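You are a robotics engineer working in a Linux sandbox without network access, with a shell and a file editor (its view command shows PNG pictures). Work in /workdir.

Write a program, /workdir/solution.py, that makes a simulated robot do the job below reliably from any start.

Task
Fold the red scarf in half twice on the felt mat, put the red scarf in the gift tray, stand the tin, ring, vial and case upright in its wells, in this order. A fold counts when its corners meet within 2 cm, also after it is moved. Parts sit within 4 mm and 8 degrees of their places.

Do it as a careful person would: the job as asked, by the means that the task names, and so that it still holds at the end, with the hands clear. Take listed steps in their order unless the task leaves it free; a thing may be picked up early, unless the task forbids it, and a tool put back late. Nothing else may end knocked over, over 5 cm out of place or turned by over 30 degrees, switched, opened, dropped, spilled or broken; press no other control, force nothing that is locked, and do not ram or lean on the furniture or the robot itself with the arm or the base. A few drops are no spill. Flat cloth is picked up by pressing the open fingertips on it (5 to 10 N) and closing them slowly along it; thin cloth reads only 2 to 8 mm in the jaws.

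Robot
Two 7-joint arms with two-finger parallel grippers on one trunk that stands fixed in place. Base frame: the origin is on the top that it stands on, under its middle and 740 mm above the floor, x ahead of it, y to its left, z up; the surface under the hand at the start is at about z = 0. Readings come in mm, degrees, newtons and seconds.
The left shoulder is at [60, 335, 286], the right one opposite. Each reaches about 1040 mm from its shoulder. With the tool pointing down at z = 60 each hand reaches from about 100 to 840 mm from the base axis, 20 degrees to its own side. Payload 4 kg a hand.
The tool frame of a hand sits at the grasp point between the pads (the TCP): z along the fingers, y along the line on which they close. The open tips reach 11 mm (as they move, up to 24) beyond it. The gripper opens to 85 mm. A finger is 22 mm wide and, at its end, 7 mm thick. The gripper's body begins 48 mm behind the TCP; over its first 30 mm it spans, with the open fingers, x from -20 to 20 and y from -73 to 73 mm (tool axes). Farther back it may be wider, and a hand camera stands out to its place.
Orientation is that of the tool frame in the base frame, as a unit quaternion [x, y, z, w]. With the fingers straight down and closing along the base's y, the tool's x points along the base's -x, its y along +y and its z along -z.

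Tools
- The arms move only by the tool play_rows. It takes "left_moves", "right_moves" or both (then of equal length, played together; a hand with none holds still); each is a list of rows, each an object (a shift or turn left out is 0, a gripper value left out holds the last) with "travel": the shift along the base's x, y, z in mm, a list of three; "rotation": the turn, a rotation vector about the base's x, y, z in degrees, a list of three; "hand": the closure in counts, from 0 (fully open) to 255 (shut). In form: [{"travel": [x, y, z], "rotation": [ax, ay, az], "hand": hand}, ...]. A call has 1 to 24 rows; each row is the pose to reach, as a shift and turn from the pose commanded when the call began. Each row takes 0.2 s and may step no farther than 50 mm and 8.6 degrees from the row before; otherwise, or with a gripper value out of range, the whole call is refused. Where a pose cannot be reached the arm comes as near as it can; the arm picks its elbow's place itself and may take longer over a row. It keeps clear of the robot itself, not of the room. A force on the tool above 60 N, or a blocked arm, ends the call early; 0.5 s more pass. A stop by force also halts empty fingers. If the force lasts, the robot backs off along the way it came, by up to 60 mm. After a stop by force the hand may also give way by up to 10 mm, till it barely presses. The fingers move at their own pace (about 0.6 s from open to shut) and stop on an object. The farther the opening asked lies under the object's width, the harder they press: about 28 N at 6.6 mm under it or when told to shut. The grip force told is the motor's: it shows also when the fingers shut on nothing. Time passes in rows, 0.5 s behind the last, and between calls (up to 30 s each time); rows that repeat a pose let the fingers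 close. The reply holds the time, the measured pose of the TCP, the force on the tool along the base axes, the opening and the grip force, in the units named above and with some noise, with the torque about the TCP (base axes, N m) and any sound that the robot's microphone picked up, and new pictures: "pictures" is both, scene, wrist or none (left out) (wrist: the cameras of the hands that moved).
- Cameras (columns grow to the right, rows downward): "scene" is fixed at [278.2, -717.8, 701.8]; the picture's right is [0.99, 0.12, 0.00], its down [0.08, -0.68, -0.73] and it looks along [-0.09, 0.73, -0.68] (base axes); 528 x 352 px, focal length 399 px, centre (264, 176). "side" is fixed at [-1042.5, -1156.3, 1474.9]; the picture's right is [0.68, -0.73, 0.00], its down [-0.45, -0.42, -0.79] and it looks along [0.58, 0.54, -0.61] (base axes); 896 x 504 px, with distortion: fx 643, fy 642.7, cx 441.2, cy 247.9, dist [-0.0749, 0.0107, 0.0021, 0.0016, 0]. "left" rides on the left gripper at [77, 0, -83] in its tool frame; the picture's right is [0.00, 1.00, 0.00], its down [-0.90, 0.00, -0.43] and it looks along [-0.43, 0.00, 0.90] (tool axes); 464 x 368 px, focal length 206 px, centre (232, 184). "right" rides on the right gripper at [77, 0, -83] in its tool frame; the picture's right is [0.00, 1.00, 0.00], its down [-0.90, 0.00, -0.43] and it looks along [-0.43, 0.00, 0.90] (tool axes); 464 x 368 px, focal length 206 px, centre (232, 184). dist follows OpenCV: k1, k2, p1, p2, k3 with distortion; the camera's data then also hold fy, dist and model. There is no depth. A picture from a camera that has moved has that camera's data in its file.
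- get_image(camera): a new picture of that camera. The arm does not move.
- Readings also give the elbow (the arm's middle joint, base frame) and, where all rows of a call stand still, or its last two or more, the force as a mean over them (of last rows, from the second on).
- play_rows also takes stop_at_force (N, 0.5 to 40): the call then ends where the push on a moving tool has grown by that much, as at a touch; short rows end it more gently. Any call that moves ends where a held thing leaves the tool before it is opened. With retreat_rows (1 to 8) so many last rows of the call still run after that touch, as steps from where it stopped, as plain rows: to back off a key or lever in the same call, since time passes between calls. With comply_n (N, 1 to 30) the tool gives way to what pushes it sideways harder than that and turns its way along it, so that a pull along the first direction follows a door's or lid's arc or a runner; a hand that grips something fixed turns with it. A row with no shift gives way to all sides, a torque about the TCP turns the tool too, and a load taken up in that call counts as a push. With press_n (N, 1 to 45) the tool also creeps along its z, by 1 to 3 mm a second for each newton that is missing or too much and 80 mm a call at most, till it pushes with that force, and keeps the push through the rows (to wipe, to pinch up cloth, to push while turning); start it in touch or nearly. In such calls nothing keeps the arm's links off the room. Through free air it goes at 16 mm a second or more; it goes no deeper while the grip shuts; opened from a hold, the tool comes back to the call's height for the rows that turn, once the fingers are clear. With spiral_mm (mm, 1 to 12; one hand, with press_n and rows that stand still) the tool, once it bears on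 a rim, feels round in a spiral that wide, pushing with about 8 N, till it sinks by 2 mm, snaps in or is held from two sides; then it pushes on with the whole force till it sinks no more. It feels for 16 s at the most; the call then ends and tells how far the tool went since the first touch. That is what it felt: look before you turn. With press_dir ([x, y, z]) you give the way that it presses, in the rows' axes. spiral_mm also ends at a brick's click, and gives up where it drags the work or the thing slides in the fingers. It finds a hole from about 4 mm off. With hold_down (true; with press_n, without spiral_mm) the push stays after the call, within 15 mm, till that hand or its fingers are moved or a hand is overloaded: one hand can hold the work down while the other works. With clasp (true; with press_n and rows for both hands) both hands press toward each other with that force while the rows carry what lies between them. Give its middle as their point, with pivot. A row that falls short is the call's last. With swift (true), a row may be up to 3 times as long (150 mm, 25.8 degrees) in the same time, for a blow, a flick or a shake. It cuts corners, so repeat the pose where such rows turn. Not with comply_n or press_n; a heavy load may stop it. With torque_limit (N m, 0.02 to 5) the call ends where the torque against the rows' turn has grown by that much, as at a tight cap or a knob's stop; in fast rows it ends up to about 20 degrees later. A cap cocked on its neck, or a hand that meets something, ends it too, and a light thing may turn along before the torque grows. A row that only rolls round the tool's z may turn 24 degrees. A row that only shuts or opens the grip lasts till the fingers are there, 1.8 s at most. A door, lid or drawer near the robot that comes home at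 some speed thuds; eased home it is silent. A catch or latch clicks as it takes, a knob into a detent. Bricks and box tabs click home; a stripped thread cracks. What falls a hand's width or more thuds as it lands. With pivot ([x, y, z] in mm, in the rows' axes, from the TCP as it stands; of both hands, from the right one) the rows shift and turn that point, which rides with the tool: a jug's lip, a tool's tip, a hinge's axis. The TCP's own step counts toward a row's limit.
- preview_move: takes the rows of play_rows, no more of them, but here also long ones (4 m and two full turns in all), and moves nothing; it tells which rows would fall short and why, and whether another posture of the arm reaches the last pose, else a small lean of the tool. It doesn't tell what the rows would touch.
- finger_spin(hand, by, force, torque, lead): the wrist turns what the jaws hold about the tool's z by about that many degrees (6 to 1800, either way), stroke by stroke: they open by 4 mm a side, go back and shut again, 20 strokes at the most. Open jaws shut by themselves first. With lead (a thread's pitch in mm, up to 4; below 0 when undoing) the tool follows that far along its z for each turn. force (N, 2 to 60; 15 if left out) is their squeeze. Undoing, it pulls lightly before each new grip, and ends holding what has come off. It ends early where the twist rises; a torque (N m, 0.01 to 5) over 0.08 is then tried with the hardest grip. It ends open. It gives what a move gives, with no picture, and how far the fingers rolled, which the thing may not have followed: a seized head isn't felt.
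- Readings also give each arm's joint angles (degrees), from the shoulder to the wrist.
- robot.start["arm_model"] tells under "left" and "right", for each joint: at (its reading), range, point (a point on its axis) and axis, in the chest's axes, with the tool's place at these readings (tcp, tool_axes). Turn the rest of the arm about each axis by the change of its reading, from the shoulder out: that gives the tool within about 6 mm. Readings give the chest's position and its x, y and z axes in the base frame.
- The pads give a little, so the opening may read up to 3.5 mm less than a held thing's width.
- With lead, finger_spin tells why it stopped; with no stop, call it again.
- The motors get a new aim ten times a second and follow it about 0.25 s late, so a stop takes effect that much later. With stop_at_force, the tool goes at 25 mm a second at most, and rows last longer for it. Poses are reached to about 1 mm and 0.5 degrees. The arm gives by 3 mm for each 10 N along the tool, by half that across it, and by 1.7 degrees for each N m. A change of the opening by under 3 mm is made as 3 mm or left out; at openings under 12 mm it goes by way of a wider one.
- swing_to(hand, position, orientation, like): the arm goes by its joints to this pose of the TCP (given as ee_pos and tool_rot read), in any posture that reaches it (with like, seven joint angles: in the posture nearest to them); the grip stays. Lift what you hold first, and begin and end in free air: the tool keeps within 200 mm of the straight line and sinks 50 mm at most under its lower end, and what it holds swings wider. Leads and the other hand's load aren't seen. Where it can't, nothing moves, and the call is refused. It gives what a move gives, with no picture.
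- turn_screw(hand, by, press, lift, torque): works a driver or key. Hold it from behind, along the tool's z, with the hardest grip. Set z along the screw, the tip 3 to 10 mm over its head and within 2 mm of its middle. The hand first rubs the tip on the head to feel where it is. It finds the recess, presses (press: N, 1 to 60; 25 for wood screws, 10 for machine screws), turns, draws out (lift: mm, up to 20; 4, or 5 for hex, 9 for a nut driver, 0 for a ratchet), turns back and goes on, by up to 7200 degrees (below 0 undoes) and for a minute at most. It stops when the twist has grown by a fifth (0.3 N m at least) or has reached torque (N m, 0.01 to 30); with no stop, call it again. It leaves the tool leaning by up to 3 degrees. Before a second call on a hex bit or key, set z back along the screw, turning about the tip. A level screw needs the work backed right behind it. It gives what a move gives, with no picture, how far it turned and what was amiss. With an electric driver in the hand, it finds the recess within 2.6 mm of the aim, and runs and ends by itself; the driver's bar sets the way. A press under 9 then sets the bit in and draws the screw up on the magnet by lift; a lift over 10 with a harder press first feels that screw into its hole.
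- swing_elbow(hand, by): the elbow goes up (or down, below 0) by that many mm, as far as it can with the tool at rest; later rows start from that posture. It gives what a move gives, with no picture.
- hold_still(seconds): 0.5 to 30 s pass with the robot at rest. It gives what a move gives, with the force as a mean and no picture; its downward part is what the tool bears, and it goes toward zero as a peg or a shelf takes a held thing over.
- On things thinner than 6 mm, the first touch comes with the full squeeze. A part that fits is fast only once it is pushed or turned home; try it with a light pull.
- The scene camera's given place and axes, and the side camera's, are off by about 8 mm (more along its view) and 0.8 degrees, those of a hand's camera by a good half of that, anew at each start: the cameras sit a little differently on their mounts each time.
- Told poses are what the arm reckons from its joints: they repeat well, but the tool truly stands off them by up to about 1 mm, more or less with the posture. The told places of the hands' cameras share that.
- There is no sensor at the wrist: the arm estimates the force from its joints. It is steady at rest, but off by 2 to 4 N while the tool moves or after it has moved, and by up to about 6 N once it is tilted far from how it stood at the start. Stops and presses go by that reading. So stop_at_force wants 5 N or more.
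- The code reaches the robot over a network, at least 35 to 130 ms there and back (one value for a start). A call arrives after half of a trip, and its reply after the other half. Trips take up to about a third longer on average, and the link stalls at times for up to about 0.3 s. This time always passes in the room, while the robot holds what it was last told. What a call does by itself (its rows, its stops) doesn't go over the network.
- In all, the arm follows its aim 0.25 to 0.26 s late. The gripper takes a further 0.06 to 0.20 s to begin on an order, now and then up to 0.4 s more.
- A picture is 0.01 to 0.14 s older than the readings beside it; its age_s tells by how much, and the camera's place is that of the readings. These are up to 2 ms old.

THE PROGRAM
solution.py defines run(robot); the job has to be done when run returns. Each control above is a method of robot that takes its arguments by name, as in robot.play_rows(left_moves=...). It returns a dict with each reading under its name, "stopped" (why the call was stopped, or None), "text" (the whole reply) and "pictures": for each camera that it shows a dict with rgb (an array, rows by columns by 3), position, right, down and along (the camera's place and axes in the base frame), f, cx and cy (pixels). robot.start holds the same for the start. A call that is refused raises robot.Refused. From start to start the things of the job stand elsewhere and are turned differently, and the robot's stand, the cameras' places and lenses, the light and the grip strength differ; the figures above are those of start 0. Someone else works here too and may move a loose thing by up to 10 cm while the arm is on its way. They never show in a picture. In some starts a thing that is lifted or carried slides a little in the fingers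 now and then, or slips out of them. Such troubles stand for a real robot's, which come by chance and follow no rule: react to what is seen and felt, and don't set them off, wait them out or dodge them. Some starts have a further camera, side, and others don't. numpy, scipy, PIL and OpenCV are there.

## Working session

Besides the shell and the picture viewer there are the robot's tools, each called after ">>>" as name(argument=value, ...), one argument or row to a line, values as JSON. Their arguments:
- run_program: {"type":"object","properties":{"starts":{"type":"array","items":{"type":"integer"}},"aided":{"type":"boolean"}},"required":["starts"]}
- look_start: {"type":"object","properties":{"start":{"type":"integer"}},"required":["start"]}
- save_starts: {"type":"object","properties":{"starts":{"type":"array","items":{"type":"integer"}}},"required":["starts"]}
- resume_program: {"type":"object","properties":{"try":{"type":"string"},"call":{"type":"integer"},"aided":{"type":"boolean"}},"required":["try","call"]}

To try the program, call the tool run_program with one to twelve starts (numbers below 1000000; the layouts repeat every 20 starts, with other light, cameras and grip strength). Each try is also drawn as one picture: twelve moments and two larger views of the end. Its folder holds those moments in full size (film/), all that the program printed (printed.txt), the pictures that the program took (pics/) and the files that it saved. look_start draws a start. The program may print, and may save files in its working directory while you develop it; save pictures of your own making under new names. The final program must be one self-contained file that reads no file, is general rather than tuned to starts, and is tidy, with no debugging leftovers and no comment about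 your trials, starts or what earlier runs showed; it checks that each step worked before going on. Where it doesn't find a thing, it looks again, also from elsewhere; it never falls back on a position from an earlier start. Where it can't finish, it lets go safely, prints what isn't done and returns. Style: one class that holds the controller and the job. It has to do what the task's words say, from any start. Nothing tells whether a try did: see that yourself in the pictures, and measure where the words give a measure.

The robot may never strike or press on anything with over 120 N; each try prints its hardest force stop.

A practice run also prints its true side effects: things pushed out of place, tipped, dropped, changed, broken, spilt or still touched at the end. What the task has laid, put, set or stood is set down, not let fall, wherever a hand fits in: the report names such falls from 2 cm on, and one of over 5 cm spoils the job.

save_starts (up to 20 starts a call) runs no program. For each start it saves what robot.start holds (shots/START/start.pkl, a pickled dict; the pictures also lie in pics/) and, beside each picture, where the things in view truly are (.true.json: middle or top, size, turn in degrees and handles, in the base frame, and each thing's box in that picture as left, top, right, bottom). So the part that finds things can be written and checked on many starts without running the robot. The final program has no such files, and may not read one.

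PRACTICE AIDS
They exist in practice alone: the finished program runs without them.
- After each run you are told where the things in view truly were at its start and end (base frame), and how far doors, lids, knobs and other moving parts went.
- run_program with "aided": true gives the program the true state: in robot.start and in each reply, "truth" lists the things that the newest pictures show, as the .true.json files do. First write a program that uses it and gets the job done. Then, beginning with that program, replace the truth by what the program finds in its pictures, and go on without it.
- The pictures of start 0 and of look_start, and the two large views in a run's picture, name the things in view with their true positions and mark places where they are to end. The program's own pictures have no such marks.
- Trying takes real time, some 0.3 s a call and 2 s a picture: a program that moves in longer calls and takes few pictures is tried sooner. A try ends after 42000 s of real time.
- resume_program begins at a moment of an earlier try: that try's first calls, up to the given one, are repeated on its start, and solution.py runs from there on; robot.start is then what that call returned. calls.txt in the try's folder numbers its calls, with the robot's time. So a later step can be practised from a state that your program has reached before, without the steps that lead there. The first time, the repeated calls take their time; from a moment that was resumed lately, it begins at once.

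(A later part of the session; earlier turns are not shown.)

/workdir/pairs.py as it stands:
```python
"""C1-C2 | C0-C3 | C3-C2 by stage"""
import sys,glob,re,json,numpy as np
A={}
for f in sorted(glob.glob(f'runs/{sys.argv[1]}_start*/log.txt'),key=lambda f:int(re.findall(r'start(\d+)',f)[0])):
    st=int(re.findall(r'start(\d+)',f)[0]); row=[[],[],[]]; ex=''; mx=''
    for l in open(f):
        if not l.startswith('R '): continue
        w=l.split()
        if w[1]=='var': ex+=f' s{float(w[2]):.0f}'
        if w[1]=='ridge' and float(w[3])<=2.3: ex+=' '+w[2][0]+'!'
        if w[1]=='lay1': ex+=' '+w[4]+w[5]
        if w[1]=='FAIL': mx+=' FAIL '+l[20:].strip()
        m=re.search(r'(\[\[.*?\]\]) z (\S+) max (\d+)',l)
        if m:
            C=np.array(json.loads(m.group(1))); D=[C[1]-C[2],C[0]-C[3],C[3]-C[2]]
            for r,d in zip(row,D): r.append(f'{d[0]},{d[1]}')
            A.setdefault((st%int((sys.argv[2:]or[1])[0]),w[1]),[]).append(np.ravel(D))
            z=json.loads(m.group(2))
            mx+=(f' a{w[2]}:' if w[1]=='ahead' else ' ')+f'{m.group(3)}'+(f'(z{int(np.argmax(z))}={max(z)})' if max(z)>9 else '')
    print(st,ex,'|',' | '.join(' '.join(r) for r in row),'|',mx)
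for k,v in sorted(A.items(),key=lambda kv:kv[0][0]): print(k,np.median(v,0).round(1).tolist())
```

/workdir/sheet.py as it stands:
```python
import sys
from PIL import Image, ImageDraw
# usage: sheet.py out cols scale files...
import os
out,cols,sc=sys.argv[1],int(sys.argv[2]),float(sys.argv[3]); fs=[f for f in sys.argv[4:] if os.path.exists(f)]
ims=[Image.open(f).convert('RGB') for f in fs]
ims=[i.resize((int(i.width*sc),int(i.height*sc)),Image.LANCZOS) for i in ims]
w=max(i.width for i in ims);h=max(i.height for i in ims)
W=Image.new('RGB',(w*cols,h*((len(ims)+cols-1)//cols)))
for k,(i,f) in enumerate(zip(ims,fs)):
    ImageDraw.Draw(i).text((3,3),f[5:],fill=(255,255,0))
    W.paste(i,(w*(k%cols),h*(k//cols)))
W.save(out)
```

>>> run_program(
  starts=[380,381,382,383,384,385,386,387,388,389,390,391],
  aided=true,
)

```text
start 380: the program ran to its end; ended at 187 s after 88 calls; force stops 0; side effects: none; picture: runs/222_start380/film.png
truly, at the start (base frame, mm): red scarf middle [400.0, 353.0, 3.0], its own corners [[220.0, 533.0, 3.0], [220.0, 173.0, 3.0], [580.0, 173.0, 3.0], [580.0, 533.0, 3.0]], 100% lying open; felt mat top [460.0, 373.0, 3.0], turned 90.0 degrees; gift tray top [292.0, -37.0, 4.0], turned 90.0 degrees; hair pin tin middle [81.0, -224.0, 13.0], turned -163.0 degrees; wooden scarf ring middle [187.0, -309.0, 13.0], turned 4.0 degrees; glitter vial middle [101.0, -143.0, 21.0], turned -26.0 degrees; brooch case middle [392.0, -306.0, 15.0], turned -133.0 degrees; small wicker basket middle [504.0, -78.0, 20.0], turned -91.0 degrees; gift tray middle [292.0, -77.0, 15.0], turned -90.0 degrees; bare hair stick middle [232.0, -446.0, 22.0], turned -90.0 degrees; bare hair stick middle [232.0, -484.0, 22.0], turned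 -90.0 degrees
truly, at the end (base frame, mm): red scarf middle [292.0, -33.0, 8.0], its own corners [[373.0, -120.0, 6.0], [375.0, -112.0, 5.0], [372.0, -118.0, 5.0], [370.0, -117.0, 5.0]], 20% lying open; felt mat top [460.0, 373.0, 3.0], turned 90.0 degrees; gift tray top [292.0, -37.0, 4.0], turned 90.0 degrees; hair pin tin middle [81.0, -224.0, 13.0], turned -163.0 degrees; wooden scarf ring middle [187.0, -309.0, 13.0], turned 4.0 degrees; glitter vial middle [101.0, -143.0, 21.0], turned -26.0 degrees; brooch case middle [392.0, -306.0, 15.0], turned -133.0 degrees; gift tray middle [292.0, -77.0, 15.0], turned -90.0 degrees; small wicker basket middle [504.0, -78.0, 20.0], turned -91.0 degrees; bare hair stick middle [232.0, -446.0, 22.0], turned -90.0 degrees; folded teal t-shirt middle [345.0, 768.0, 31.0], turned -89.0 degrees; folded teal t-shirt middle [355.0, 772.0, 10.0], turned -91.0 degrees; bare hair stick middle [232.0, -484.0, 22.0], turned -90.0 degrees; stick rest middle [210.0, -485.0, 11.0], turned -90.0 degrees

start 381: the program ran to its end; ended at 188 s after 89 calls; force stops 0; side effects: none; picture: runs/222_start381/film.png
truly, at the start (base frame, mm): red scarf middle [400.0, 353.0, 3.0], its own corners [[220.0, 533.0, 3.0], [220.0, 173.0, 3.0], [580.0, 173.0, 3.0], [580.0, 533.0, 3.0]], 100% lying open; felt mat top [460.0, 373.0, 3.0], turned 90.0 degrees; gift tray top [292.0, -37.0, 4.0], turned 90.0 degrees; hair pin tin middle [217.0, -318.0, 13.0], turned 50.0 degrees; wooden scarf ring middle [302.0, -301.0, 13.0], turned -33.0 degrees; glitter vial middle [503.0, -315.0, 21.0], turned 85.0 degrees; brooch case middle [396.0, -309.0, 15.0], turned -169.0 degrees; small wicker basket middle [566.0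, -109.0, 20.0], turned -74.0 degrees; gift tray middle [292.0, -77.0, 15.0], turned -90.0 degrees; bare hair stick middle [232.0, -446.0, 22.0], turned -90.0 degrees; bare hair stick middle [232.0, -484.0, 22.0], turned -90.0 degrees
truly, at the end (base frame, mm): red scarf middle [289.0, -32.0, 8.0], its own corners [[365.0, -117.0, 20.0], [371.0, -113.0, 4.0], [366.0, -122.0, 5.0], [373.0, -110.0, 13.0]], 21% lying open; felt mat top [460.0, 373.0, 3.0], turned 90.0 degrees; gift tray top [292.0, -37.0, 4.0], turned 90.0 degrees; hair pin tin middle [217.0, -318.0, 13.0], turned 50.0 degrees; wooden scarf ring middle [302.0, -301.0, 13.0], turned -33.0 degrees; glitter vial middle [503.0, -315.0, 21.0], turned 85.0 degrees; brooch case middle [396.0, -309.0, 15.0], turned -169.0 degrees; gift tray middle [292.0, -77.0, 15.0], turned -90.0 degrees; small wicker basket middle [566.0, -109.0, 20.0], turned -74.0 degrees; bare hair stick middle [232.0, -446.0, 22.0], turned -90.0 degrees; folded teal t-shirt middle [345.0, 768.0, 31.0], turned -89.0 degrees; folded teal t-shirt middle [355.0, 772.0, 10.0], turned -91.0 degrees; bare hair stick middle [232.0, -484.0, 22.0], turned -90.0 degrees; stick rest middle [210.0, -485.0, 11.0], turned -90.0 degrees

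start 382: the program ran to its end; ended at 186 s after 89 calls; force stops 0; side effects: none; picture: runs/222_start382/film.png
truly, at the start (base frame, mm): red scarf middle [400.0, 153.0, 3.0], its own corners [[220.0, 333.0, 3.0], [220.0, -27.0, 3.0], [580.0, -27.0, 3.0], [580.0, 333.0, 3.0]], 100% lying open; felt mat top [460.0, 173.0, 3.0], turned 90.0 degrees; gift tray top [292.0, -238.0, 4.0], turned 90.0 degrees; hair pin tin middle [545.0, -533.0, 13.0], turned -57.0 degrees; wooden scarf ring middle [162.0, -542.0, 13.0], turned -142.0 degrees; glitter vial middle [369.0, -502.0, 21.0], turned 82.0 degrees; brooch case middle [301.0, -531.0, 15.0], turned -171.0 degrees; bare hair stick middle [232.0, -647.0, 22.0], turned -90.0 degrees; bare hair stick middle [232.0, -685.0, 22.0], turned -90.0 degrees; small wicker basket middle [531.0, -291.0, 20.0], turned -88.0 degrees; bare hair stick middle [232.0, -723.0, 22.0], turned -90.0 degrees; stick rest middle [210.0, -685.0, 11.0], turned -90.0 degrees; gift tray middle [292.0, -278.0, 15.0], turned -90.0 degrees; hair stick pattern card middle [619.0, -845.0, 133.0], turned -90.0 degrees; pearl bead middle [260.0, -830.0, 11.0], turned -90.0 degrees
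truly, at the end (base frame, mm): red scarf middle [292.0, -236.0, 9.0], its own corners [[377.0, -322.0, 5.0], [359.0, -318.0, 4.0], [361.0, -328.0, 5.0], [374.0, -323.0, 4.0]], 22% lying open; felt mat top [460.0, 173.0, 3.0], turned 90.0 degrees; gift tray top [292.0, -237.0, 4.0], turned 90.0 degrees; hair pin tin middle [545.0, -533.0, 13.0], turned -57.0 degrees; wooden scarf ring middle [162.0, -542.0, 13.0], turned -142.0 degrees; glitter vial middle [369.0, -502.0, 21.0], turned 82.0 degrees; brooch case middle [301.0, -531.0, 15.0], turned -171.0 degrees; gift tray middle [292.0, -277.0, 15.0], turned -90.0 degrees; small wicker basket middle [531.0, -291.0, 20.0], turned -88.0 degrees; bare hair stick middle [232.0, -647.0, 22.0], turned -90.0 degrees; folded teal t-shirt middle [345.0, 568.0, 31.0], turned -89.0 degrees; folded teal t-shirt middle [355.0, 572.0, 10.0], turned -91.0 degrees; bare hair stick middle [232.0, -685.0, 22.0], turned -90.0 degrees; stick rest middle [210.0, -685.0, 11.0], turned -90.0 degrees

start 383: the program ran to its end; ended at 191 s after 92 calls; force stops 0; side effects: none; picture: runs/222_start383/film.png
truly, at the start (base frame, mm): red scarf middle [400.0, 353.0, 3.0], its own corners [[220.0, 533.0, 3.0], [220.0, 173.0, 3.0], [580.0, 173.0, 3.0], [580.0, 533.0, 3.0]], 100% lying open; felt mat top [460.0, 373.0, 3.0], turned 90.0 degrees; gift tray top [292.0, -38.0, 4.0], turned 90.0 degrees; hair pin tin middle [21.0, -241.0, 13.0], turned 1.0 degrees; wooden scarf ring middle [322.0, -288.0, 13.0], turned 91.0 degrees; glitter vial middle [374.0, -270.0, 21.0], turned -58.0 degrees; brooch case middle [108.0, -138.0, 15.0], turned 102.0 degrees; small wicker basket middle [523.0, -125.0, 20.0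], turned -90.0 degrees; gift tray middle [292.0, -78.0, 15.0], turned -90.0 degrees; bare hair stick middle [232.0, -447.0, 22.0], turned -90.0 degrees; bare hair stick middle [232.0, -485.0, 22.0], turned -90.0 degrees; stick rest middle [210.0, -485.0, 11.0], turned -90.0 degrees; bare hair stick middle [232.0, -523.0, 22.0], turned -90.0 degrees; hair stick pattern card middle [619.0, -645.0, 133.0], turned -90.0 degrees
truly, at the end (base frame, mm): red scarf middle [291.0, -39.0, 9.0], its own corners [[361.0, -128.0, 13.0], [364.0, -129.0, 4.0], [361.0, -137.0, 5.0], [359.0, -126.0, 9.0]], 21% lying open; felt mat top [460.0, 373.0, 3.0], turned 90.0 degrees; gift tray top [292.0, -37.0, 4.0], turned 90.0 degrees; hair pin tin middle [21.0, -241.0, 13.0], turned 1.0 degrees; wooden scarf ring middle [322.0, -288.0, 13.0], turned 91.0 degrees; glitter vial middle [374.0, -270.0, 21.0], turned -58.0 degrees; brooch case middle [108.0, -138.0, 15.0], turned 102.0 degrees; gift tray middle [292.0, -77.0, 15.0], turned -90.0 degrees; small wicker basket middle [523.0, -125.0, 20.0], turned -90.0 degrees; bare hair stick middle [232.0, -447.0, 22.0], turned -90.0 degrees; folded teal t-shirt middle [345.0, 768.0, 31.0], turned -89.0 degrees; bare hair stick middle [232.0, -485.0, 22.0], turned -90.0 degrees; stick rest middle [210.0, -485.0, 11.0], turned -90.0 degrees; folded teal t-shirt middle [355.0, 772.0, 10.0], turned -91.0 degrees; bare hair stick middle [232.0, -523.0, 22.0], turned -90.0 degrees

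start 384: the program ran to its end; ended at 170 s after 85 calls; force stops 0; side effects: none; picture: runs/222_start384/film.png
truly, at the start (base frame, mm): red scarf middle [400.0, 53.0, 3.0], its own corners [[220.0, 233.0, 3.0], [220.0, -127.0, 3.0], [580.0, -127.0, 3.0], [580.0, 233.0, 3.0]], 100% lying open; felt mat top [460.0, 73.0, 3.0], turned 90.0 degrees; gift tray top [292.0, -337.0, 4.0], turned 90.0 degrees; hair pin tin middle [566.0, -609.0, 13.0], turned 148.0 degrees; wooden scarf ring middle [144.0, -638.0, 13.0], turned 179.0 degrees; glitter vial middle [202.0, -559.0, 21.0], turned -104.0 degrees; brooch case middle [487.0, -625.0, 15.0], turned 161.0 degrees; bare hair stick middle [232.0, -784.0, 22.0], turned -90.0 degrees; bare hair stick middle [232.0, -746.0, 22.0], turned -90.0 degrees; bare hair stick middle [232.0, -822.0, 22.0], turned -90.0 degrees; stick rest middle [210.0, -785.0, 11.0], turned -90.0 degrees; pearl bead middle [210.0, -930.0, 11.0], turned -90.0 degrees; pearl bead middle [260.0, -930.0, 11.0], turned -90.0 degrees; spacer bead middle [160.0, -930.0, 8.0], turned -90.0 degrees; bead tray middle [210.0, -1030.0, 5.0], turned -90.0 degrees
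truly, at the end (base frame, mm): red scarf middle [290.0, -332.0, 10.0], its own corners [[380.0, -412.0, 4.0], [368.0, -408.0, 4.0], [357.0, -425.0, 4.0], [331.0, -331.0, 5.0]], 22% lying open; felt mat top [460.0, 73.0, 3.0], turned 90.0 degrees; gift tray top [292.0, -337.0, 4.0], turned 90.0 degrees; hair pin tin middle [566.0, -609.0, 13.0], turned 148.0 degrees; wooden scarf ring middle [144.0, -638.0, 13.0], turned 179.0 degrees; glitter vial middle [202.0, -559.0, 21.0], turned -104.0 degrees; brooch case middle [487.0, -625.0, 15.0], turned 161.0 degrees; gift tray middle [292.0, -377.0, 15.0], turned -90.0 degrees; small wicker basket middle [498.0, -390.0, 20.0], turned -91.0 degrees; folded teal t-shirt middle [345.0, 468.0, 31.0], turned -89.0 degrees; folded teal t-shirt middle [355.0, 472.0, 10.0], turned -91.0 degrees; bare hair stick middle [232.0, -746.0, 22.0], turned -90.0 degrees; bare hair stick middle [232.0, -784.0, 22.0], turned -90.0 degrees; stick rest middle [210.0, -785.0, 11.0], turned -90.0 degrees

start 385: the program ran to its end; ended at 181 s after 89 calls; force stops 0; side effects: none; picture: runs/222_start385/film.png
truly, at the start (base frame, mm): red scarf middle [400.0, 353.0, 3.0], its own corners [[220.0, 533.0, 3.0], [220.0, 173.0, 3.0], [580.0, 173.0, 3.0], [580.0, 533.0, 3.0]], 100% lying open; felt mat top [460.0, 373.0, 3.0], turned 90.0 degrees; gift tray top [292.0, -37.0, 4.0], turned 90.0 degrees; hair pin tin middle [571.0, -369.0, 13.0], turned -5.0 degrees; wooden scarf ring middle [125.0, -100.0, 13.0], turned -146.0 degrees; glitter vial middle [258.0, -361.0, 21.0], turned -35.0 degrees; brooch case middle [419.0, -350.0, 15.0], turned 14.0 degrees; small wicker basket middle [527.0, -110.0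, 20.0], turned -92.0 degrees; gift tray middle [292.0, -77.0, 15.0], turned -90.0 degrees; bare hair stick middle [232.0, -446.0, 22.0], turned -90.0 degrees; bare hair stick middle [232.0, -484.0, 22.0], turned -90.0 degrees
truly, at the end (base frame, mm): red scarf middle [287.0, -33.0, 9.0], its own corners [[365.0, -119.0, 7.0], [365.0, -116.0, 4.0], [368.0, -122.0, 5.0], [365.0, -117.0, 5.0]], 20% lying open; felt mat top [460.0, 373.0, 3.0], turned 90.0 degrees; gift tray top [292.0, -37.0, 4.0], turned 90.0 degrees; hair pin tin middle [571.0, -369.0, 13.0], turned -5.0 degrees; wooden scarf ring middle [125.0, -100.0, 13.0], turned -146.0 degrees; glitter vial middle [258.0, -361.0, 21.0], turned -35.0 degrees; brooch case middle [419.0, -350.0, 15.0], turned 14.0 degrees; gift tray middle [292.0, -77.0, 15.0], turned -90.0 degrees; small wicker basket middle [527.0, -110.0, 20.0], turned -92.0 degrees; bare hair stick middle [232.0, -446.0, 22.0], turned -90.0 degrees; folded teal t-shirt middle [345.0, 768.0, 31.0], turned -89.0 degrees; folded teal t-shirt middle [355.0, 772.0, 10.0], turned -91.0 degrees; bare hair stick middle [232.0, -484.0, 22.0], turned -90.0 degrees; stick rest middle [210.0, -485.0, 11.0], turned -90.0 degrees

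start 386: the program ran to its end; ended at 176 s after 89 calls; force stops 0; side effects: none; picture: runs/222_start386/film.png
truly, at the start (base frame, mm): red scarf middle [400.0, -47.0, 3.0], its own corners [[220.0, 133.0, 3.0], [220.0, -227.0, 3.0], [580.0, -227.0, 3.0], [580.0, 133.0, 3.0]], 100% lying open; felt mat top [460.0, -27.0, 3.0], turned 90.0 degrees; gift tray top [292.0, -437.0, 4.0], turned 90.0 degrees; hair pin tin middle [270.0, -767.0, 13.0], turned 86.0 degrees; wooden scarf ring middle [413.0, -722.0, 13.0], turned 141.0 degrees; glitter vial middle [91.0, -730.0, 21.0], turned -140.0 degrees; brooch case middle [123.0, -661.0, 15.0], turned 90.0 degrees; bare hair stick middle [232.0, -846.0, 22.0], turned -90.0 degrees; bare hair stick middle [232.0, -884.0, 22.0], turned -90.0 degrees; stick rest middle [210.0, -885.0, 11.0], turned -90.0 degrees; bare hair stick middle [232.0, -922.0, 22.0], turned -90.0 degrees; spacer bead middle [160.0, -1030.0, 8.0], turned -90.0 degrees; pearl bead middle [210.0, -1030.0, 11.0], turned -90.0 degrees; pearl bead middle [260.0, -1030.0, 11.0], turned -90.0 degrees
truly, at the end (base frame, mm): red scarf middle [288.0, -433.0, 9.0], its own corners [[373.0, -516.0, 7.0], [372.0, -512.0, 6.0], [361.0, -523.0, 5.0], [368.0, -515.0, 6.0]], 21% lying open; felt mat top [460.0, -27.0, 3.0], turned 90.0 degrees; gift tray top [292.0, -437.0, 4.0], turned 90.0 degrees; hair pin tin middle [270.0, -767.0, 13.0], turned 86.0 degrees; wooden scarf ring middle [413.0, -722.0, 13.0], turned 141.0 degrees; glitter vial middle [91.0, -730.0, 21.0], turned -140.0 degrees; brooch case middle [123.0, -661.0, 15.0], turned 90.0 degrees; gift tray middle [292.0, -477.0, 15.0], turned -90.0 degrees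; small wicker basket middle [496.0, -487.0, 20.0], turned -90.0 degrees; folded teal t-shirt middle [345.0, 368.0, 31.0], turned -89.0 degrees; folded teal t-shirt middle [355.0, 372.0, 10.0], turned -91.0 degrees; bare hair stick middle [232.0, -846.0, 22.0], turned -90.0 degrees; bare hair stick middle [232.0, -884.0, 22.0], turned -90.0 degrees; stick rest middle [210.0, -885.0, 11.0], turned -90.0 degrees

start 387: the program ran to its end; ended at 189 s after 89 calls; force stops 0; side effects: none; picture: runs/222_start387/film.png
truly, at the start (base frame, mm): red scarf middle [400.0, 353.0, 3.0], its own corners [[220.0, 533.0, 3.0], [220.0, 173.0, 3.0], [580.0, 173.0, 3.0], [580.0, 533.0, 3.0]], 100% lying open; felt mat top [460.0, 373.0, 3.0], turned 90.0 degrees; gift tray top [292.0, -37.0, 4.0], turned 90.0 degrees; hair pin tin middle [210.0, -329.0, 13.0], turned -32.0 degrees; wooden scarf ring middle [321.0, -326.0, 13.0], turned -25.0 degrees; glitter vial middle [134.0, -225.0, 21.0], turned 160.0 degrees; brooch case middle [548.0, -322.0, 15.0], turned -35.0 degrees; small wicker basket middle [529.0, -102.0, 20.0], turned -93.0 degrees; gift tray middle [292.0, -77.0, 15.0], turned -90.0 degrees; bare hair stick middle [232.0, -446.0, 22.0], turned -90.0 degrees; bare hair stick middle [232.0, -484.0, 22.0], turned -90.0 degrees; stick rest middle [210.0, -485.0, 11.0], turned -90.0 degrees; bare hair stick middle [232.0, -522.0, 22.0], turned -90.0 degrees; hair stick pattern card middle [619.0, -645.0, 133.0], turned -90.0 degrees
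truly, at the end (base frame, mm): red scarf middle [289.0, -34.0, 9.0], its own corners [[368.0, -122.0, 4.0], [367.0, -117.0, 4.0], [364.0, -124.0, 4.0], [366.0, -111.0, 5.0]], 20% lying open; felt mat top [460.0, 373.0, 3.0], turned 90.0 degrees; gift tray top [292.0, -37.0, 4.0], turned 90.0 degrees; hair pin tin middle [210.0, -329.0, 13.0], turned -32.0 degrees; wooden scarf ring middle [321.0, -326.0, 13.0], turned -25.0 degrees; glitter vial middle [134.0, -225.0, 21.0], turned 160.0 degrees; brooch case middle [548.0, -322.0, 15.0], turned -35.0 degrees; gift tray middle [292.0, -77.0, 15.0], turned -90.0 degrees; small wicker basket middle [529.0, -102.0, 20.0], turned -93.0 degrees; bare hair stick middle [232.0, -446.0, 22.0], turned -90.0 degrees; folded teal t-shirt middle [345.0, 768.0, 31.0], turned -89.0 degrees; folded teal t-shirt middle [355.0, 772.0, 10.0], turned -91.0 degrees; bare hair stick middle [232.0, -484.0, 22.0], turned -90.0 degrees; stick rest middle [210.0, -485.0, 11.0], turned -90.0 degrees

start 388: the program ran to its end; ended at 189 s after 89 calls; force stops 0; side effects: none; picture: runs/222_start388/film.png
truly, at the start (base frame, mm): red scarf middle [400.0, 353.0, 3.0], its own corners [[220.0, 533.0, 3.0], [220.0, 173.0, 3.0], [580.0, 173.0, 3.0], [580.0, 533.0, 3.0]], 100% lying open; felt mat top [460.0, 373.0, 3.0], turned 90.0 degrees; gift tray top [292.0, -37.0, 4.0], turned 90.0 degrees; hair pin tin middle [267.0, -333.0, 13.0], turned -120.0 degrees; wooden scarf ring middle [85.0, -215.0, 13.0], turned -64.0 degrees; glitter vial middle [419.0, -371.0, 21.0], turned 118.0 degrees; brooch case middle [506.0, -316.0, 15.0], turned 105.0 degrees; small wicker basket middle [502.0, -87.0, 20.0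], turned -92.0 degrees; gift tray middle [292.0, -77.0, 15.0], turned -90.0 degrees; hair stick pattern card middle [619.0, -645.0, 133.0], turned -90.0 degrees; bare hair stick middle [232.0, -484.0, 22.0], turned -90.0 degrees; stick rest middle [210.0, -485.0, 11.0], turned -90.0 degrees; bare hair stick middle [232.0, -522.0, 22.0], turned -90.0 degrees
truly, at the end (base frame, mm): red scarf middle [287.0, -32.0, 8.0], its own corners [[368.0, -114.0, 5.0], [374.0, -110.0, 4.0], [367.0, -119.0, 5.0], [363.0, -115.0, 5.0]], 22% lying open; felt mat top [460.0, 373.0, 3.0], turned 90.0 degrees; gift tray top [292.0, -37.0, 4.0], turned 90.0 degrees; hair pin tin middle [267.0, -333.0, 13.0], turned -120.0 degrees; wooden scarf ring middle [85.0, -215.0, 13.0], turned -64.0 degrees; glitter vial middle [419.0, -371.0, 21.0], turned 118.0 degrees; brooch case middle [506.0, -316.0, 15.0], turned 105.0 degrees; gift tray middle [292.0, -77.0, 15.0], turned -90.0 degrees; small wicker basket middle [502.0, -87.0, 20.0], turned -92.0 degrees; bare hair stick middle [232.0, -446.0, 22.0], turned -90.0 degrees; folded teal t-shirt middle [345.0, 768.0, 31.0], turned -89.0 degrees; folded teal t-shirt middle [355.0, 772.0, 10.0], turned -91.0 degrees; bare hair stick middle [232.0, -484.0, 22.0], turned -90.0 degrees; stick rest middle [210.0, -485.0, 11.0], turned -90.0 degrees

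start 389: the program ran to its end; ended at 189 s after 90 calls; force stops 0; side effects: none; picture: runs/222_start389/film.png
truly, at the start (base frame, mm): red scarf middle [350.0, -97.0, 3.0], its own corners [[170.0, 83.0, 3.0], [170.0, -277.0, 3.0], [530.0, -277.0, 3.0], [530.0, 83.0, 3.0]], 100% lying open; felt mat top [410.0, -77.0, 3.0], turned 90.0 degrees; gift tray top [242.0, -488.0, 4.0], turned 90.0 degrees; hair pin tin middle [11.0, -748.0, 13.0], turned 102.0 degrees; wooden scarf ring middle [230.0, -786.0, 13.0], turned 176.0 degrees; glitter vial middle [86.0, -677.0, 21.0], turned -39.0 degrees; brooch case middle [464.0, -746.0, 15.0], turned -91.0 degrees; small wicker basket middle [462.0, -536.0, 20.0], turned -96.0 degrees; gift tray middle [242.0, -528.0, 15.0], turned -90.0 degrees; folded teal t-shirt middle [295.0, 318.0, 31.0], turned -89.0 degrees
truly, at the end (base frame, mm): red scarf middle [237.0, -480.0, 8.0], its own corners [[325.0, -556.0, 5.0], [321.0, -555.0, 4.0], [321.0, -561.0, 5.0], [320.0, -561.0, 5.0]], 21% lying open; felt mat top [410.0, -77.0, 3.0], turned 90.0 degrees; gift tray top [242.0, -488.0, 4.0], turned 90.0 degrees; hair pin tin middle [11.0, -748.0, 13.0], turned 102.0 degrees; wooden scarf ring middle [230.0, -786.0, 13.0], turned 176.0 degrees; glitter vial middle [86.0, -677.0, 21.0], turned -39.0 degrees; brooch case middle [464.0, -746.0, 15.0], turned -91.0 degrees; gift tray middle [242.0, -528.0, 15.0], turned -90.0 degrees; small wicker basket middle [462.0, -536.0, 20.0], turned -96.0 degrees; folded teal t-shirt middle [295.0, 318.0, 31.0], turned -89.0 degrees; folded teal t-shirt middle [305.0, 322.0, 10.0], turned -91.0 degrees; bare hair stick middle [182.0, -897.0, 22.0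], turned -90.0 degrees; teal t-shirt middle [598.0, 402.0, 40.0], its own corners (two of the hem, then the upper outer ends) [[519.0, 397.0, 9.0], [591.0, 406.0, 9.0], [647.0, 303.0, 9.0], [543.0, 479.0, 9.0]], the middle of its top edge [682.0, 379.0, 13.0], 20% lying open; wicker basket middle [595.0, 392.0, 45.0], turned -90.0 degrees; bare hair stick middle [182.0, -935.0, 22.0], turned -90.0 degrees; stick rest middle [160.0, -935.0, 11.0], turned -90.0 degrees

start 390: the program ran to its end; ended at 189 s after 88 calls; force stops 0; side effects: none; picture: runs/222_start390/film.png
truly, at the start (base frame, mm): red scarf middle [400.0, 353.0, 3.0], its own corners [[220.0, 533.0, 3.0], [220.0, 173.0, 3.0], [580.0, 173.0, 3.0], [580.0, 533.0, 3.0]], 100% lying open; felt mat top [460.0, 373.0, 3.0], turned 90.0 degrees; gift tray top [292.0, -37.0, 4.0], turned 90.0 degrees; hair pin tin middle [593.0, -300.0, 13.0], turned 20.0 degrees; wooden scarf ring middle [355.0, -286.0, 13.0], turned 100.0 degrees; glitter vial middle [115.0, -228.0, 21.0], turned -153.0 degrees; brooch case middle [450.0, -291.0, 15.0], turned 18.0 degrees; small wicker basket middle [512.0, -85.0, 20.0], turned -89.0 degrees; gift tray middle [292.0, -77.0, 15.0], turned -90.0 degrees
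truly, at the end (base frame, mm): red scarf middle [288.0, -34.0, 9.0], its own corners [[367.0, -117.0, 15.0], [369.0, -113.0, 5.0], [365.0, -124.0, 8.0], [365.0, -118.0, 9.0]], 20% lying open; felt mat top [460.0, 373.0, 3.0], turned 90.0 degrees; gift tray top [292.0, -37.0, 4.0], turned 90.0 degrees; hair pin tin middle [593.0, -300.0, 13.0], turned 20.0 degrees; wooden scarf ring middle [355.0, -286.0, 13.0], turned 100.0 degrees; glitter vial middle [115.0, -228.0, 21.0], turned -153.0 degrees; brooch case middle [450.0, -291.0, 15.0], turned 18.0 degrees; gift tray middle [292.0, -77.0, 15.0], turned -90.0 degrees; small wicker basket middle [512.0, -85.0, 20.0], turned -89.0 degrees; bare hair stick middle [232.0, -446.0, 22.0], turned -90.0 degrees; folded teal t-shirt middle [345.0, 768.0, 31.0], turned -89.0 degrees; folded teal t-shirt middle [355.0, 772.0, 10.0], turned -91.0 degrees; bare hair stick middle [232.0, -484.0, 22.0], turned -90.0 degrees; stick rest middle [210.0, -485.0, 11.0], turned -90.0 degrees

start 391: the program ran to its end; ended at 180 s after 88 calls; force stops 0; side effects: none; picture: runs/222_start391/film.png
truly, at the start (base frame, mm): red scarf middle [400.0, 53.0, 3.0], its own corners [[220.0, 233.0, 3.0], [220.0, -127.0, 3.0], [580.0, -127.0, 3.0], [580.0, 233.0, 3.0]], 100% lying open; felt mat top [460.0, 73.0, 3.0], turned 90.0 degrees; gift tray top [292.0, -338.0, 4.0], turned 90.0 degrees; hair pin tin middle [388.0, -616.0, 13.0], turned -72.0 degrees; wooden scarf ring middle [167.0, -580.0, 13.0], turned 93.0 degrees; glitter vial middle [100.0, -637.0, 21.0], turned 35.0 degrees; brooch case middle [512.0, -626.0, 15.0], turned 39.0 degrees; bare hair stick middle [232.0, -747.0, 22.0], turned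 -90.0 degrees; bare hair stick middle [232.0, -785.0, 22.0], turned -90.0 degrees; stick rest middle [210.0, -785.0, 11.0], turned -90.0 degrees; bare hair stick middle [232.0, -823.0, 22.0], turned -90.0 degrees; spacer bead middle [160.0, -930.0, 8.0], turned -90.0 degrees; pearl bead middle [210.0, -930.0, 11.0], turned -90.0 degrees; pearl bead middle [260.0, -930.0, 11.0], turned -90.0 degrees; gift tray middle [292.0, -378.0, 15.0], turned -90.0 degrees; small wicker basket middle [522.0, -392.0, 20.0], turned -99.0 degrees
truly, at the end (base frame, mm): red scarf middle [289.0, -338.0, 9.0], its own corners [[372.0, -423.0, 5.0], [356.0, -429.0, 4.0], [355.0, -437.0, 5.0], [357.0, -429.0, 5.0]], 22% lying open; felt mat top [460.0, 73.0, 3.0], turned 90.0 degrees; gift tray top [292.0, -338.0, 4.0], turned 90.0 degrees; hair pin tin middle [388.0, -616.0, 13.0], turned -72.0 degrees; wooden scarf ring middle [167.0, -580.0, 13.0], turned 93.0 degrees; glitter vial middle [100.0, -637.0, 21.0], turned 35.0 degrees; brooch case middle [512.0, -626.0, 15.0], turned 39.0 degrees; gift tray middle [292.0, -378.0, 15.0], turned -90.0 degrees; small wicker basket middle [522.0, -392.0, 20.0], turned -99.0 degrees; folded teal t-shirt middle [345.0, 468.0, 31.0], turned -89.0 degrees; bare hair stick middle [232.0, -747.0, 22.0], turned -90.0 degrees; folded teal t-shirt middle [355.0, 472.0, 10.0], turned -91.0 degrees; bare hair stick middle [232.0, -785.0, 22.0], turned -90.0 degrees; stick rest middle [210.0, -785.0, 11.0], turned -90.0 degrees; bare hair stick middle [232.0, -823.0, 22.0], turned -90.0 degrees
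```

```bash
cd /workdir; python3 pairs.py 222; python3 ahead.py 222; grep -h "^R" runs/222_start384/log.txt; ls runs/222_start384
```

```text
380  s26 [-2,3][1,3] | 1,5 1,5 2,5 4,4 0,8 2,6 2,6 | -1,-6 0,-6 2,-3 4,-3 5,-4 2,-2 2,-3 | 12,12 6,8 6,7 4,5 -1,6 -2,2 -2,1 |  a6:17 a1:10 9 8 9(z0=56) 7 8
381  s23 [-3,4][2,3] | 4,7 4,7 4,6 4,9 -10,10 6,8 5,8 | -9,-8 -10,-8 -6,-7 -7,-7 2,-8 -10,-8 -8,-8 | 16,21 12,17 13,17 12,17 20,15 6,12 7,12 |  a4:28(z0=21) a1:23(z0=21) 23(z0=20) 21(z0=14) 35(z0=69) 21(z0=23) 18(z0=20)
382  s31 [0,-3][-13,-2] | -8,0 -8,0 -8,0 -7,2 -9,6 -3,10 -2,10 | 2,-1 2,-1 3,-1 1,-1 1,1 3,2 3,1 | 12,7 6,1 8,2 11,5 2,6 12,6 13,5 |  a7:23 a0:16 19 19 19(z1=63) 18 18
383  s22 [-1,4][-1,4] | -1,5 -1,5 -1,5 -1,5 1,5 -8,10 3,8 3,8 | 5,-2 4,-2 3,-2 4,-2 1,-1 3,-4 1,-2 2,-2 | 12,23 8,18 -3,9 -2,9 -3,10 14,11 -2,11 -2,11 |  a6:30(z0=16) a11:24(z0=17) a2:16(z0=18) 12(z0=14) 15(z0=15) 28(z0=72) 13(z0=14) 12(z0=13)
384  s32 [-9,5][2,6] | 4,7 4,7 3,8 -2,15 12,17 11,17 | 7,-29 5,-28 4,-33 -1,-45 46,-78 49,-81 | -32,99 -32,98 -29,95 -1,87 -23,94 -26,94 |  a-5:104 103 100(z3=10) 87(z3=73) 97 98
385  s26 [0,-1][-11,-1] | -6,0 -6,0 -6,0 -5,0 -4,3 -4,6 -3,6 | 6,0 6,-1 6,0 -3,-4 -1,-1 0,-2 0,-2 | 4,8 0,6 0,6 0,6 -1,3 -2,6 -3,6 |  a3:17 a0:12 14 8 9(z0=66) 7 7
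386  s28 [-1,0][-3,0] | -2,0 -1,1 -1,0 1,3 4,9 12,12 12,10 | -3,-4 -4,-6 -1,-4 2,0 17,-8 4,-1 4,-2 | 9,10 8,10 9,10 6,8 5,14 8,9 8,8 |  a2:15 a0:13 13 11 23(z2=58) 17 16
387  s16 [-8,4][0,5] | 0,5 0,5 0,4 1,5 -8,7 3,7 3,8 | 4,-8 4,-9 7,-8 4,-7 -1,-8 1,-12 2,-12 | 10,18 2,10 2,10 2,11 15,14 2,14 2,14 |  a10:21 a1:10 10 11 25(z3=65) 14 13
388  s23 [-1,1][0,1] | 1,3 0,3 1,3 2,4 -16,10 8,9 7,8 | 5,0 4,0 7,1 0,0 1,1 4,2 5,0 | 1,4 -2,2 -2,2 0,2 6,5 -2,4 -4,4 |  a1:7 a-1:5 7 5 26(z0=61) 11 12
389  s20 [-2,2][-2,2] | 0,2 0,2 0,2 0,2 -13,4 0,6 0,6 | 7,4 6,4 8,4 4,2 14,0 4,3 5,5 | 6,5 0,0 0,0 2,2 13,2 -2,0 -1,0 |  a7:16 a2:7 9 8 41(z0=60) 15(z0=19) 7
390  s30 [-6,4][4,6] | 4,8 3,8 3,8 4,8 -24,12 4,10 4,11 | -4,-4 -4,-3 -3,-3 0,0 4,-1 1,1 2,1 | 16,20 7,13 6,12 2,8 0,8 0,6 0,6 |  a8:25(z0=11) a1:15(z0=13) 13(z0=13) 11(z0=12) 29(z0=61) 11(z0=15) 12(z0=15)
391  s32 [-5,0][-11,0] | -10,1 -8,1 -8,1 -3,7 -5,6 1,8 1,8 | 2,2 4,1 3,2 11,6 33,-10 14,6 15,6 | 10,12 2,5 4,5 0,6 -4,10 2,8 2,8 |  a8:26 a2:15 16 16 35(z0=65) 21 22
(0, 'ahead') [0.0, 4.0, 3.5, -2.0, 6.5, 10.0]
(0, 'flip') [0.0, 3.5, 3.5, -2.5, 3.0, 8.0]
(0, 'lifted') [1.0, 4.5, 1.5, -1.0, 2.0, 7.0]
(0, 'hung') [-8.0, 8.5, 2.5, -4.0, 3.5, 9.0]
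(0, 'laid') [3.0, 8.0, 2.5, -1.5, -1.0, 7.0]
(0, 'tray') [3.0, 8.0, 2.5, -2.0, -0.5, 7.0]
222_380 n2 a1 near-C2 [ 0. -0.] C2 moved [4. 6.] pr-near [-8. 19.] after [-5. 21.] top [6. 5.] [7.  5.5] [-1.  1.] C1 [2 6] z 6
222_381 n2 a1 near-C2 [ 2. -0.] C2 moved [2. 2.] pr-near [-10.  23.] after [-4. 24.] top [ 7. 13.] [10.  13.5] [1. 8.] C1 [6 8] z 23
222_382 n2 a0 near-C2 [-1. -1.] C2 moved [1. 7.] pr-near [-8. 19.] after [-5. 19.] top [7.  0.5] [9.5 1.5] [13.5  7. ] C1 [-3 10] z 6
222_383 n3 a2 near-C2 [ 0. -1.] C2 moved [4. 3.] pr-near [-10.  26.] after [-7. 25.] top [-1.5  8. ] [0. 8.] [-1.5 10. ] C1 [3 8] z 14
222_384 n1 a-5 near-C2 [2. 0.] C2 moved [2. 4.] pr-near [-16.  18.] after [-15.  19.] top [-28.5  84.5] [-29.5  84. ] [ 0. 55.] C1 [12 17] z 4
222_385 n2 a0 near-C2 [ 1. -1.] C2 moved [2. 5.] pr-near [-13.  25.] after [-10.  24.] top [3.  5.5] [3. 6.] [-2.  5.] C1 [-4  6] z 6
222_386 n2 a0 near-C2 [-1.  1.] C2 moved [3. 7.] pr-near [-11.  23.] after [-6. 24.] top [6. 7.] [8.5 8. ] [10.   8.5] C1 [12 12] z 7
222_387 n2 a1 near-C2 [ 0. -2.] C2 moved [4. 5.] pr-near [-8. 21.] after [-3. 20.] top [4.  5.5] [5.5 6. ] [2.5 8. ] C1 [3 7] z 4
222_388 n2 a-1 near-C2 [-0.  1.] C2 moved [3. 5.] pr-near [-11.  19.] after [-9. 19.] top [0. 2.] [1.5 2.5] [0. 5.] C1 [8 9] z 6
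222_389 n2 a2 near-C2 [-1. -0.] C2 moved [4. 6.] pr-near [-7. 22.] after [-7. 22.] top [3. 2.] [4. 2.] [0.  1.5] C1 [0 6] z 19
222_390 n2 a1 near-C2 [2. 1.] C2 moved [3. 3.] pr-near [-11.  26.] after [-10.  25.] top [ 5.  11.5] [ 4.5 10.5] [0.5 6.5] C1 [ 4 10] z 15
222_391 n2 a2 near-C2 [-1.  2.] C2 moved [3. 5.] pr-near [-9. 23.] after [-8. 22.] top [4.  5.5] [5.5 6. ] [ 9. 11.] C1 [1 8] z 5
[  2.   -10.11  22.    -7.41  22.05   1.25  12.5    2.46  12.79   2.67  10.54]
[ 0.41  2.43  2.68  3.07  2.34  9.31 21.99 10.07 21.73  4.94 13.72]
[[-0.06  0.32 -0.24  0.29 -0.21  0.29 -0.21  0.33 -0.19  1.   -0.07]
 [-0.67 -0.75 -0.33 -0.68 -0.35 -0.95  0.98 -0.93  0.98 -0.07  1.  ]]
R scarf left [399.9,54.3,0.1] mount [-5.1,-0.9,9.7,0.4,-0.1,0.1]
R scarf right [400.6,54.2,0.0] mount [-0.5,2.5,3.3,-0.2,-0.1,0.4]
R var 32.1 32.5
R ridge left 7.8 15.1
R ridge right 5.1 15.1
R pinch [1.6, 1.6] g [39.5, 39.7]
R lay1 [146,162,160,155] d [-9,5] [2,6]
R seen [157.3,190.9] [162.3,-182.0] shift [13.6,-6.5]
R ahead -5 [[-12,26],[17,-37],[13,-44],[-19,55]] z [8,3,3,4] max 104 top 34 op 0.26
R flip [-14,123] [[-13,26],[18,-37],[14,-44],[-18,54]] z [6,3,3,4] max 103 top 32 op 0.26
R lifted 0.00 w2.1,2.1 [[-12,21],[16,-33],[13,-41],[-16,54]] z [4,3,3,10] max 100 top 78 op 0.18
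R hung [[-1,6],[-1,-21],[1,-36],[0,51]] z [61,54,65,73] max 87 top 209 op 0.08
R bay [-78,88,-85,103]
R laid [[20,-16],[9,-15],[-3,-32],[-26,62]] z [4,4,4,5] max 97 top 30 op 0.22
R tray [[21,-18],[9,-14],[-2,-31],[-28,63]] z [4,4,4,5] max 98 top 28 op 0.22
calls.txt
film
film.png
log.txt
pics
printed.txt
solution.py
v006_survey_left.pkl
v006_survey_left.png
v007_survey_right.pkl
v007_survey_right.png
v010_study_scarf_left.pkl
v010_study_scarf_left.png
v012_study_scarf_left.pkl
v012_study_scarf_left.png
v014_study_scarf_left.pkl
v014_study_scarf_left.png
v016_study_scarf_left.pkl
v016_study_scarf_left.png
v019_study_scarf_right.pkl
v019_study_scarf_right.png
v021_study_scarf_right.pkl
v021_study_scarf_right.png
v023_study_scarf_right.pkl
v023_study_scarf_right.png
v025_study_scarf_right.pkl
v025_study_scarf_right.png
v033_ridge_left.pkl
v033_ridge_left.png
v034_ridge_right.pkl
v034_ridge_right.png
v045_fold_again_right.pkl
v045_fold_again_right.png
v050_fold_again_right.pkl
v050_fold_again_right.png
v058_crease_ends_right.pkl
v058_crease_ends_right.png
v066_left_behind_right.pkl
v066_left_behind_right.png
v076_stow_scarf_right.pkl
v076_stow_scarf_right.png
v085_pat_right.pkl
v085_pat_right.png
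```

```bash
cd /workdir && grep "fold_again" runs/222_start384/log.txt | cut -c1-250; python3 sheet.py t1.png 2 1.5 runs/222_start384/v045_fold_again_right.png runs/222_start384/v050_fold_again_right.png runs/218_start306/v04*_fold_again_right.png runs/218_start306/v05*_fold_again_right.png; ls runs/218_start306 | grep fold_again;  grep "fold_again\|^R" runs/218_start306/log.txt | cut -c1-250 | head -24
```

```text
[42 fold_again ] r5 t=86.1 r[332.3,-62.2,36.1] F[0,0,-2] w25.5 g0 q[34,37,-14,118,17,27,-151] S[[477,282,20],[495,-77,3],[493,-82,3],[487,277,8]] top25 op0.51
[43 fold_again ] r4 t=87.0 r[327.0,-62.1,110.2] F[0,0,0] w25.5 g0 q[30,27,-20,115,14,40,-148]
[44 fold_again ] r14 t=90.0 r[482.0,-0.1,239.7] F[-1,2,-1] w85.3 g0 q[16,41,-44,71,28,78,-58]
[45 fold_again ] r4 t=90.8 r[481.9,-0.2,240.0] F[-2,2,-1] w85.3 g0 q[16,40,-44,71,28,78,-58]
[46 fold_again ] r13 t=93.6 r[443.0,-362.3,239.5] F[-1,-2,0] w85.3 g0 q[-43,22,-51,102,19,65,-14]
[47 fold_again ] r33 t=99.1 l[476.3,25.4,140.2] F[0,0,0] w1.6 g40 q[41,54,-28,72,50,90,-31] S[[510,80,3],[499,-71,3],[496,-77,3],[500,86,3]] top134 op0.31
[48 fold_again ] r21 t=102.0 l[355.4,-57.5,38.4] F[1,-1,-1] w1.6 g40 q[24,56,-50,96,51,54,-4] S[[470,-8,8],[499,-71,3],[495,-78,3],[463,21,4]] top35 op0.26
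[49 fold_again ] r10 t=104.2 r[491.8,-121.2,170.4] F[0,0,1] w85.3 g0 q[-1,38,-43,91,28,62,-50] S[[470,-8,8],[499,-71,3],[495,-78,3],[463,21,4]] top34 op0.26
[50 fold_again ] r4 t=104.9 r[492.2,-121.7,170.3] F[0,0,1] w85.3 g0 q[-1,38,-43,91,28,62,-50]
[51 fold_again ] r5 t=106.0 l[350.2,-57.1,38.5] F[1,0,-1] w11.7 g0 q[24,55,-50,97,51,54,-5] S[[469,-9,7],[499,-71,3],[495,-78,3],[462,20,4]] top33 op0.26
[52 fold_again ] r4 t=107.0 l[350.3,-57.3,51.3] F[0,1,-2] w11.7 g0 q[24,54,-51,96,50,55,-4] S[[468,-8,6],[499,-71,3],[495,-78,3],[463,20,4]] top32 op0.26
[53 fold_again ] r3 t=108.1 l[350.6,-57.5,50.8] F[0,0,0] w21.6 g0 q[24,54,-51,96,50,55,-4]
[54 fold_again ] r2 t=109.3 l[349.9,-57.2,110.6] F[0,0,-1] w21.6 g0 q[22,49,-56,94,45,62,0]
R scarf left [400.2,-46.3,0.1] mount [0.3,3.4,3.3,0.3,0.4,0.0]
R scarf right [399.9,-46.5,0.1] mount [0.0,2.8,1.4,0.5,-0.4,0.0]
R var 34.5 34.5
R ridge left 6.2 14.4
R ridge right 5.5 13.9
R pinch [1.6, 1.6] g [42.6, 43.0]
R lay1 [159,157,161,162] d [-3,0] [-4,0]
[42 fold_again ] r6 t=91.6 r[330.4,-98.5,36.3] F[0,0,0] w25.6 g0 q[27,36,-18,123,24,25,-154] S[[489,241,3],[487,-119,4],[491,-119,3],[492,241,3]] top25 op0.49
[43 fold_again ] r4 t=92.6 r[324.2,-98.9,110.3] F[0,0,0] w25.6 g0 q[22,25,-24,120,17,38,-148]
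R seen [160.8,179.7] [160.3,-184.2] shift [9.1,-12.7]
[46 fold_again ] r12 t=99.7 r[440.4,-397.7,240.8] F[1,2,0] w85.2 g0 q[-53,26,-60,101,24,68,-14]
[47 fold_again ] r27 t=105.1 l[472.3,-14.6,139.5] F[-1,2,-1] w1.6 g43 q[47,56,-23,64,47,93,-28] S[[549,65,3],[491,-112,4],[494,-112,3],[529,65,5]] top135 op0.31
[48 fold_again ] r17 t=108.1 l[351.0,-99.4,38.7] F[0,-1,-1] w1.6 g43 q[31,56,-45,90,46,54,-1] S[[504,-99,4],[491,-112,3],[493,-113,3],[471,-62,11]] top35 op0.26
R ahead 9 [[14,-3],[1,-15],[3,-16],[-19,35]] z [5,3,3,11] max 56 top 34 op 0.25
[51 fold_again ] r6 t=112.6 l[342.3,-99.3,39.0] F[-1,-1,-1] w1.6 g43 q[31,55,-45,91,46,54,-2] S[[496,-103,5],[491,-112,3],[493,-114,3],[464,-66,12]] top34 op0.25
R ahead 1 [[10,-4],[5,-13],[7,-15],[-22,33]] z [5,3,3,12] max 57 top 34 op 0.25
[54 fold_again ] r5 t=115.4 l[337.4,-99.2,38.7] F[1,1,-2] w11.5 g0 q[32,55,-45,91,46,53,-3] S[[498,-101,6],[491,-112,3],[493,-114,3],[464,-66,12]] top34 op0.25
[55 fold_again ] r4 t=116.5 l[337.2,-99.7,50.2] F[-1,0,0] w11.5 g0 q[31,54,-46,91,46,55,-3] S[[499,-102,6],[491,-112,3],[493,-113,3],[465,-65,12]] top34 op0.25
[56 fold_again ] r2 t=117.5 l[337.3,-99.7,50.2] F[-1,0,0] w21.6 g0 q[31,54,-46,91,46,55,-3]
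[57 fold_again ] r2 t=118.8 l[337.5,-99.3,111.1] F[-2,0,-2] w21.6 g0 q[30,49,-50,88,41,62,1]
R flip [-17,127] [[12,-4],[4,-14],[6,-15],[-22,33]] z [6,3,3,12] max 56 top 34 op 0.25
R lifted 0.00 w1.6,2.4 [[12,-11],[4,-12],[6,-13],[-20,35]] z [3,3,3,9] max 56 top 83 op 0.18
R bay [-74,83,-79,98]
R laid [[8,-4],[4,-4],[6,-8],[-19,16]] z [4,4,5,18] max 36 top 31 op 0.2
```

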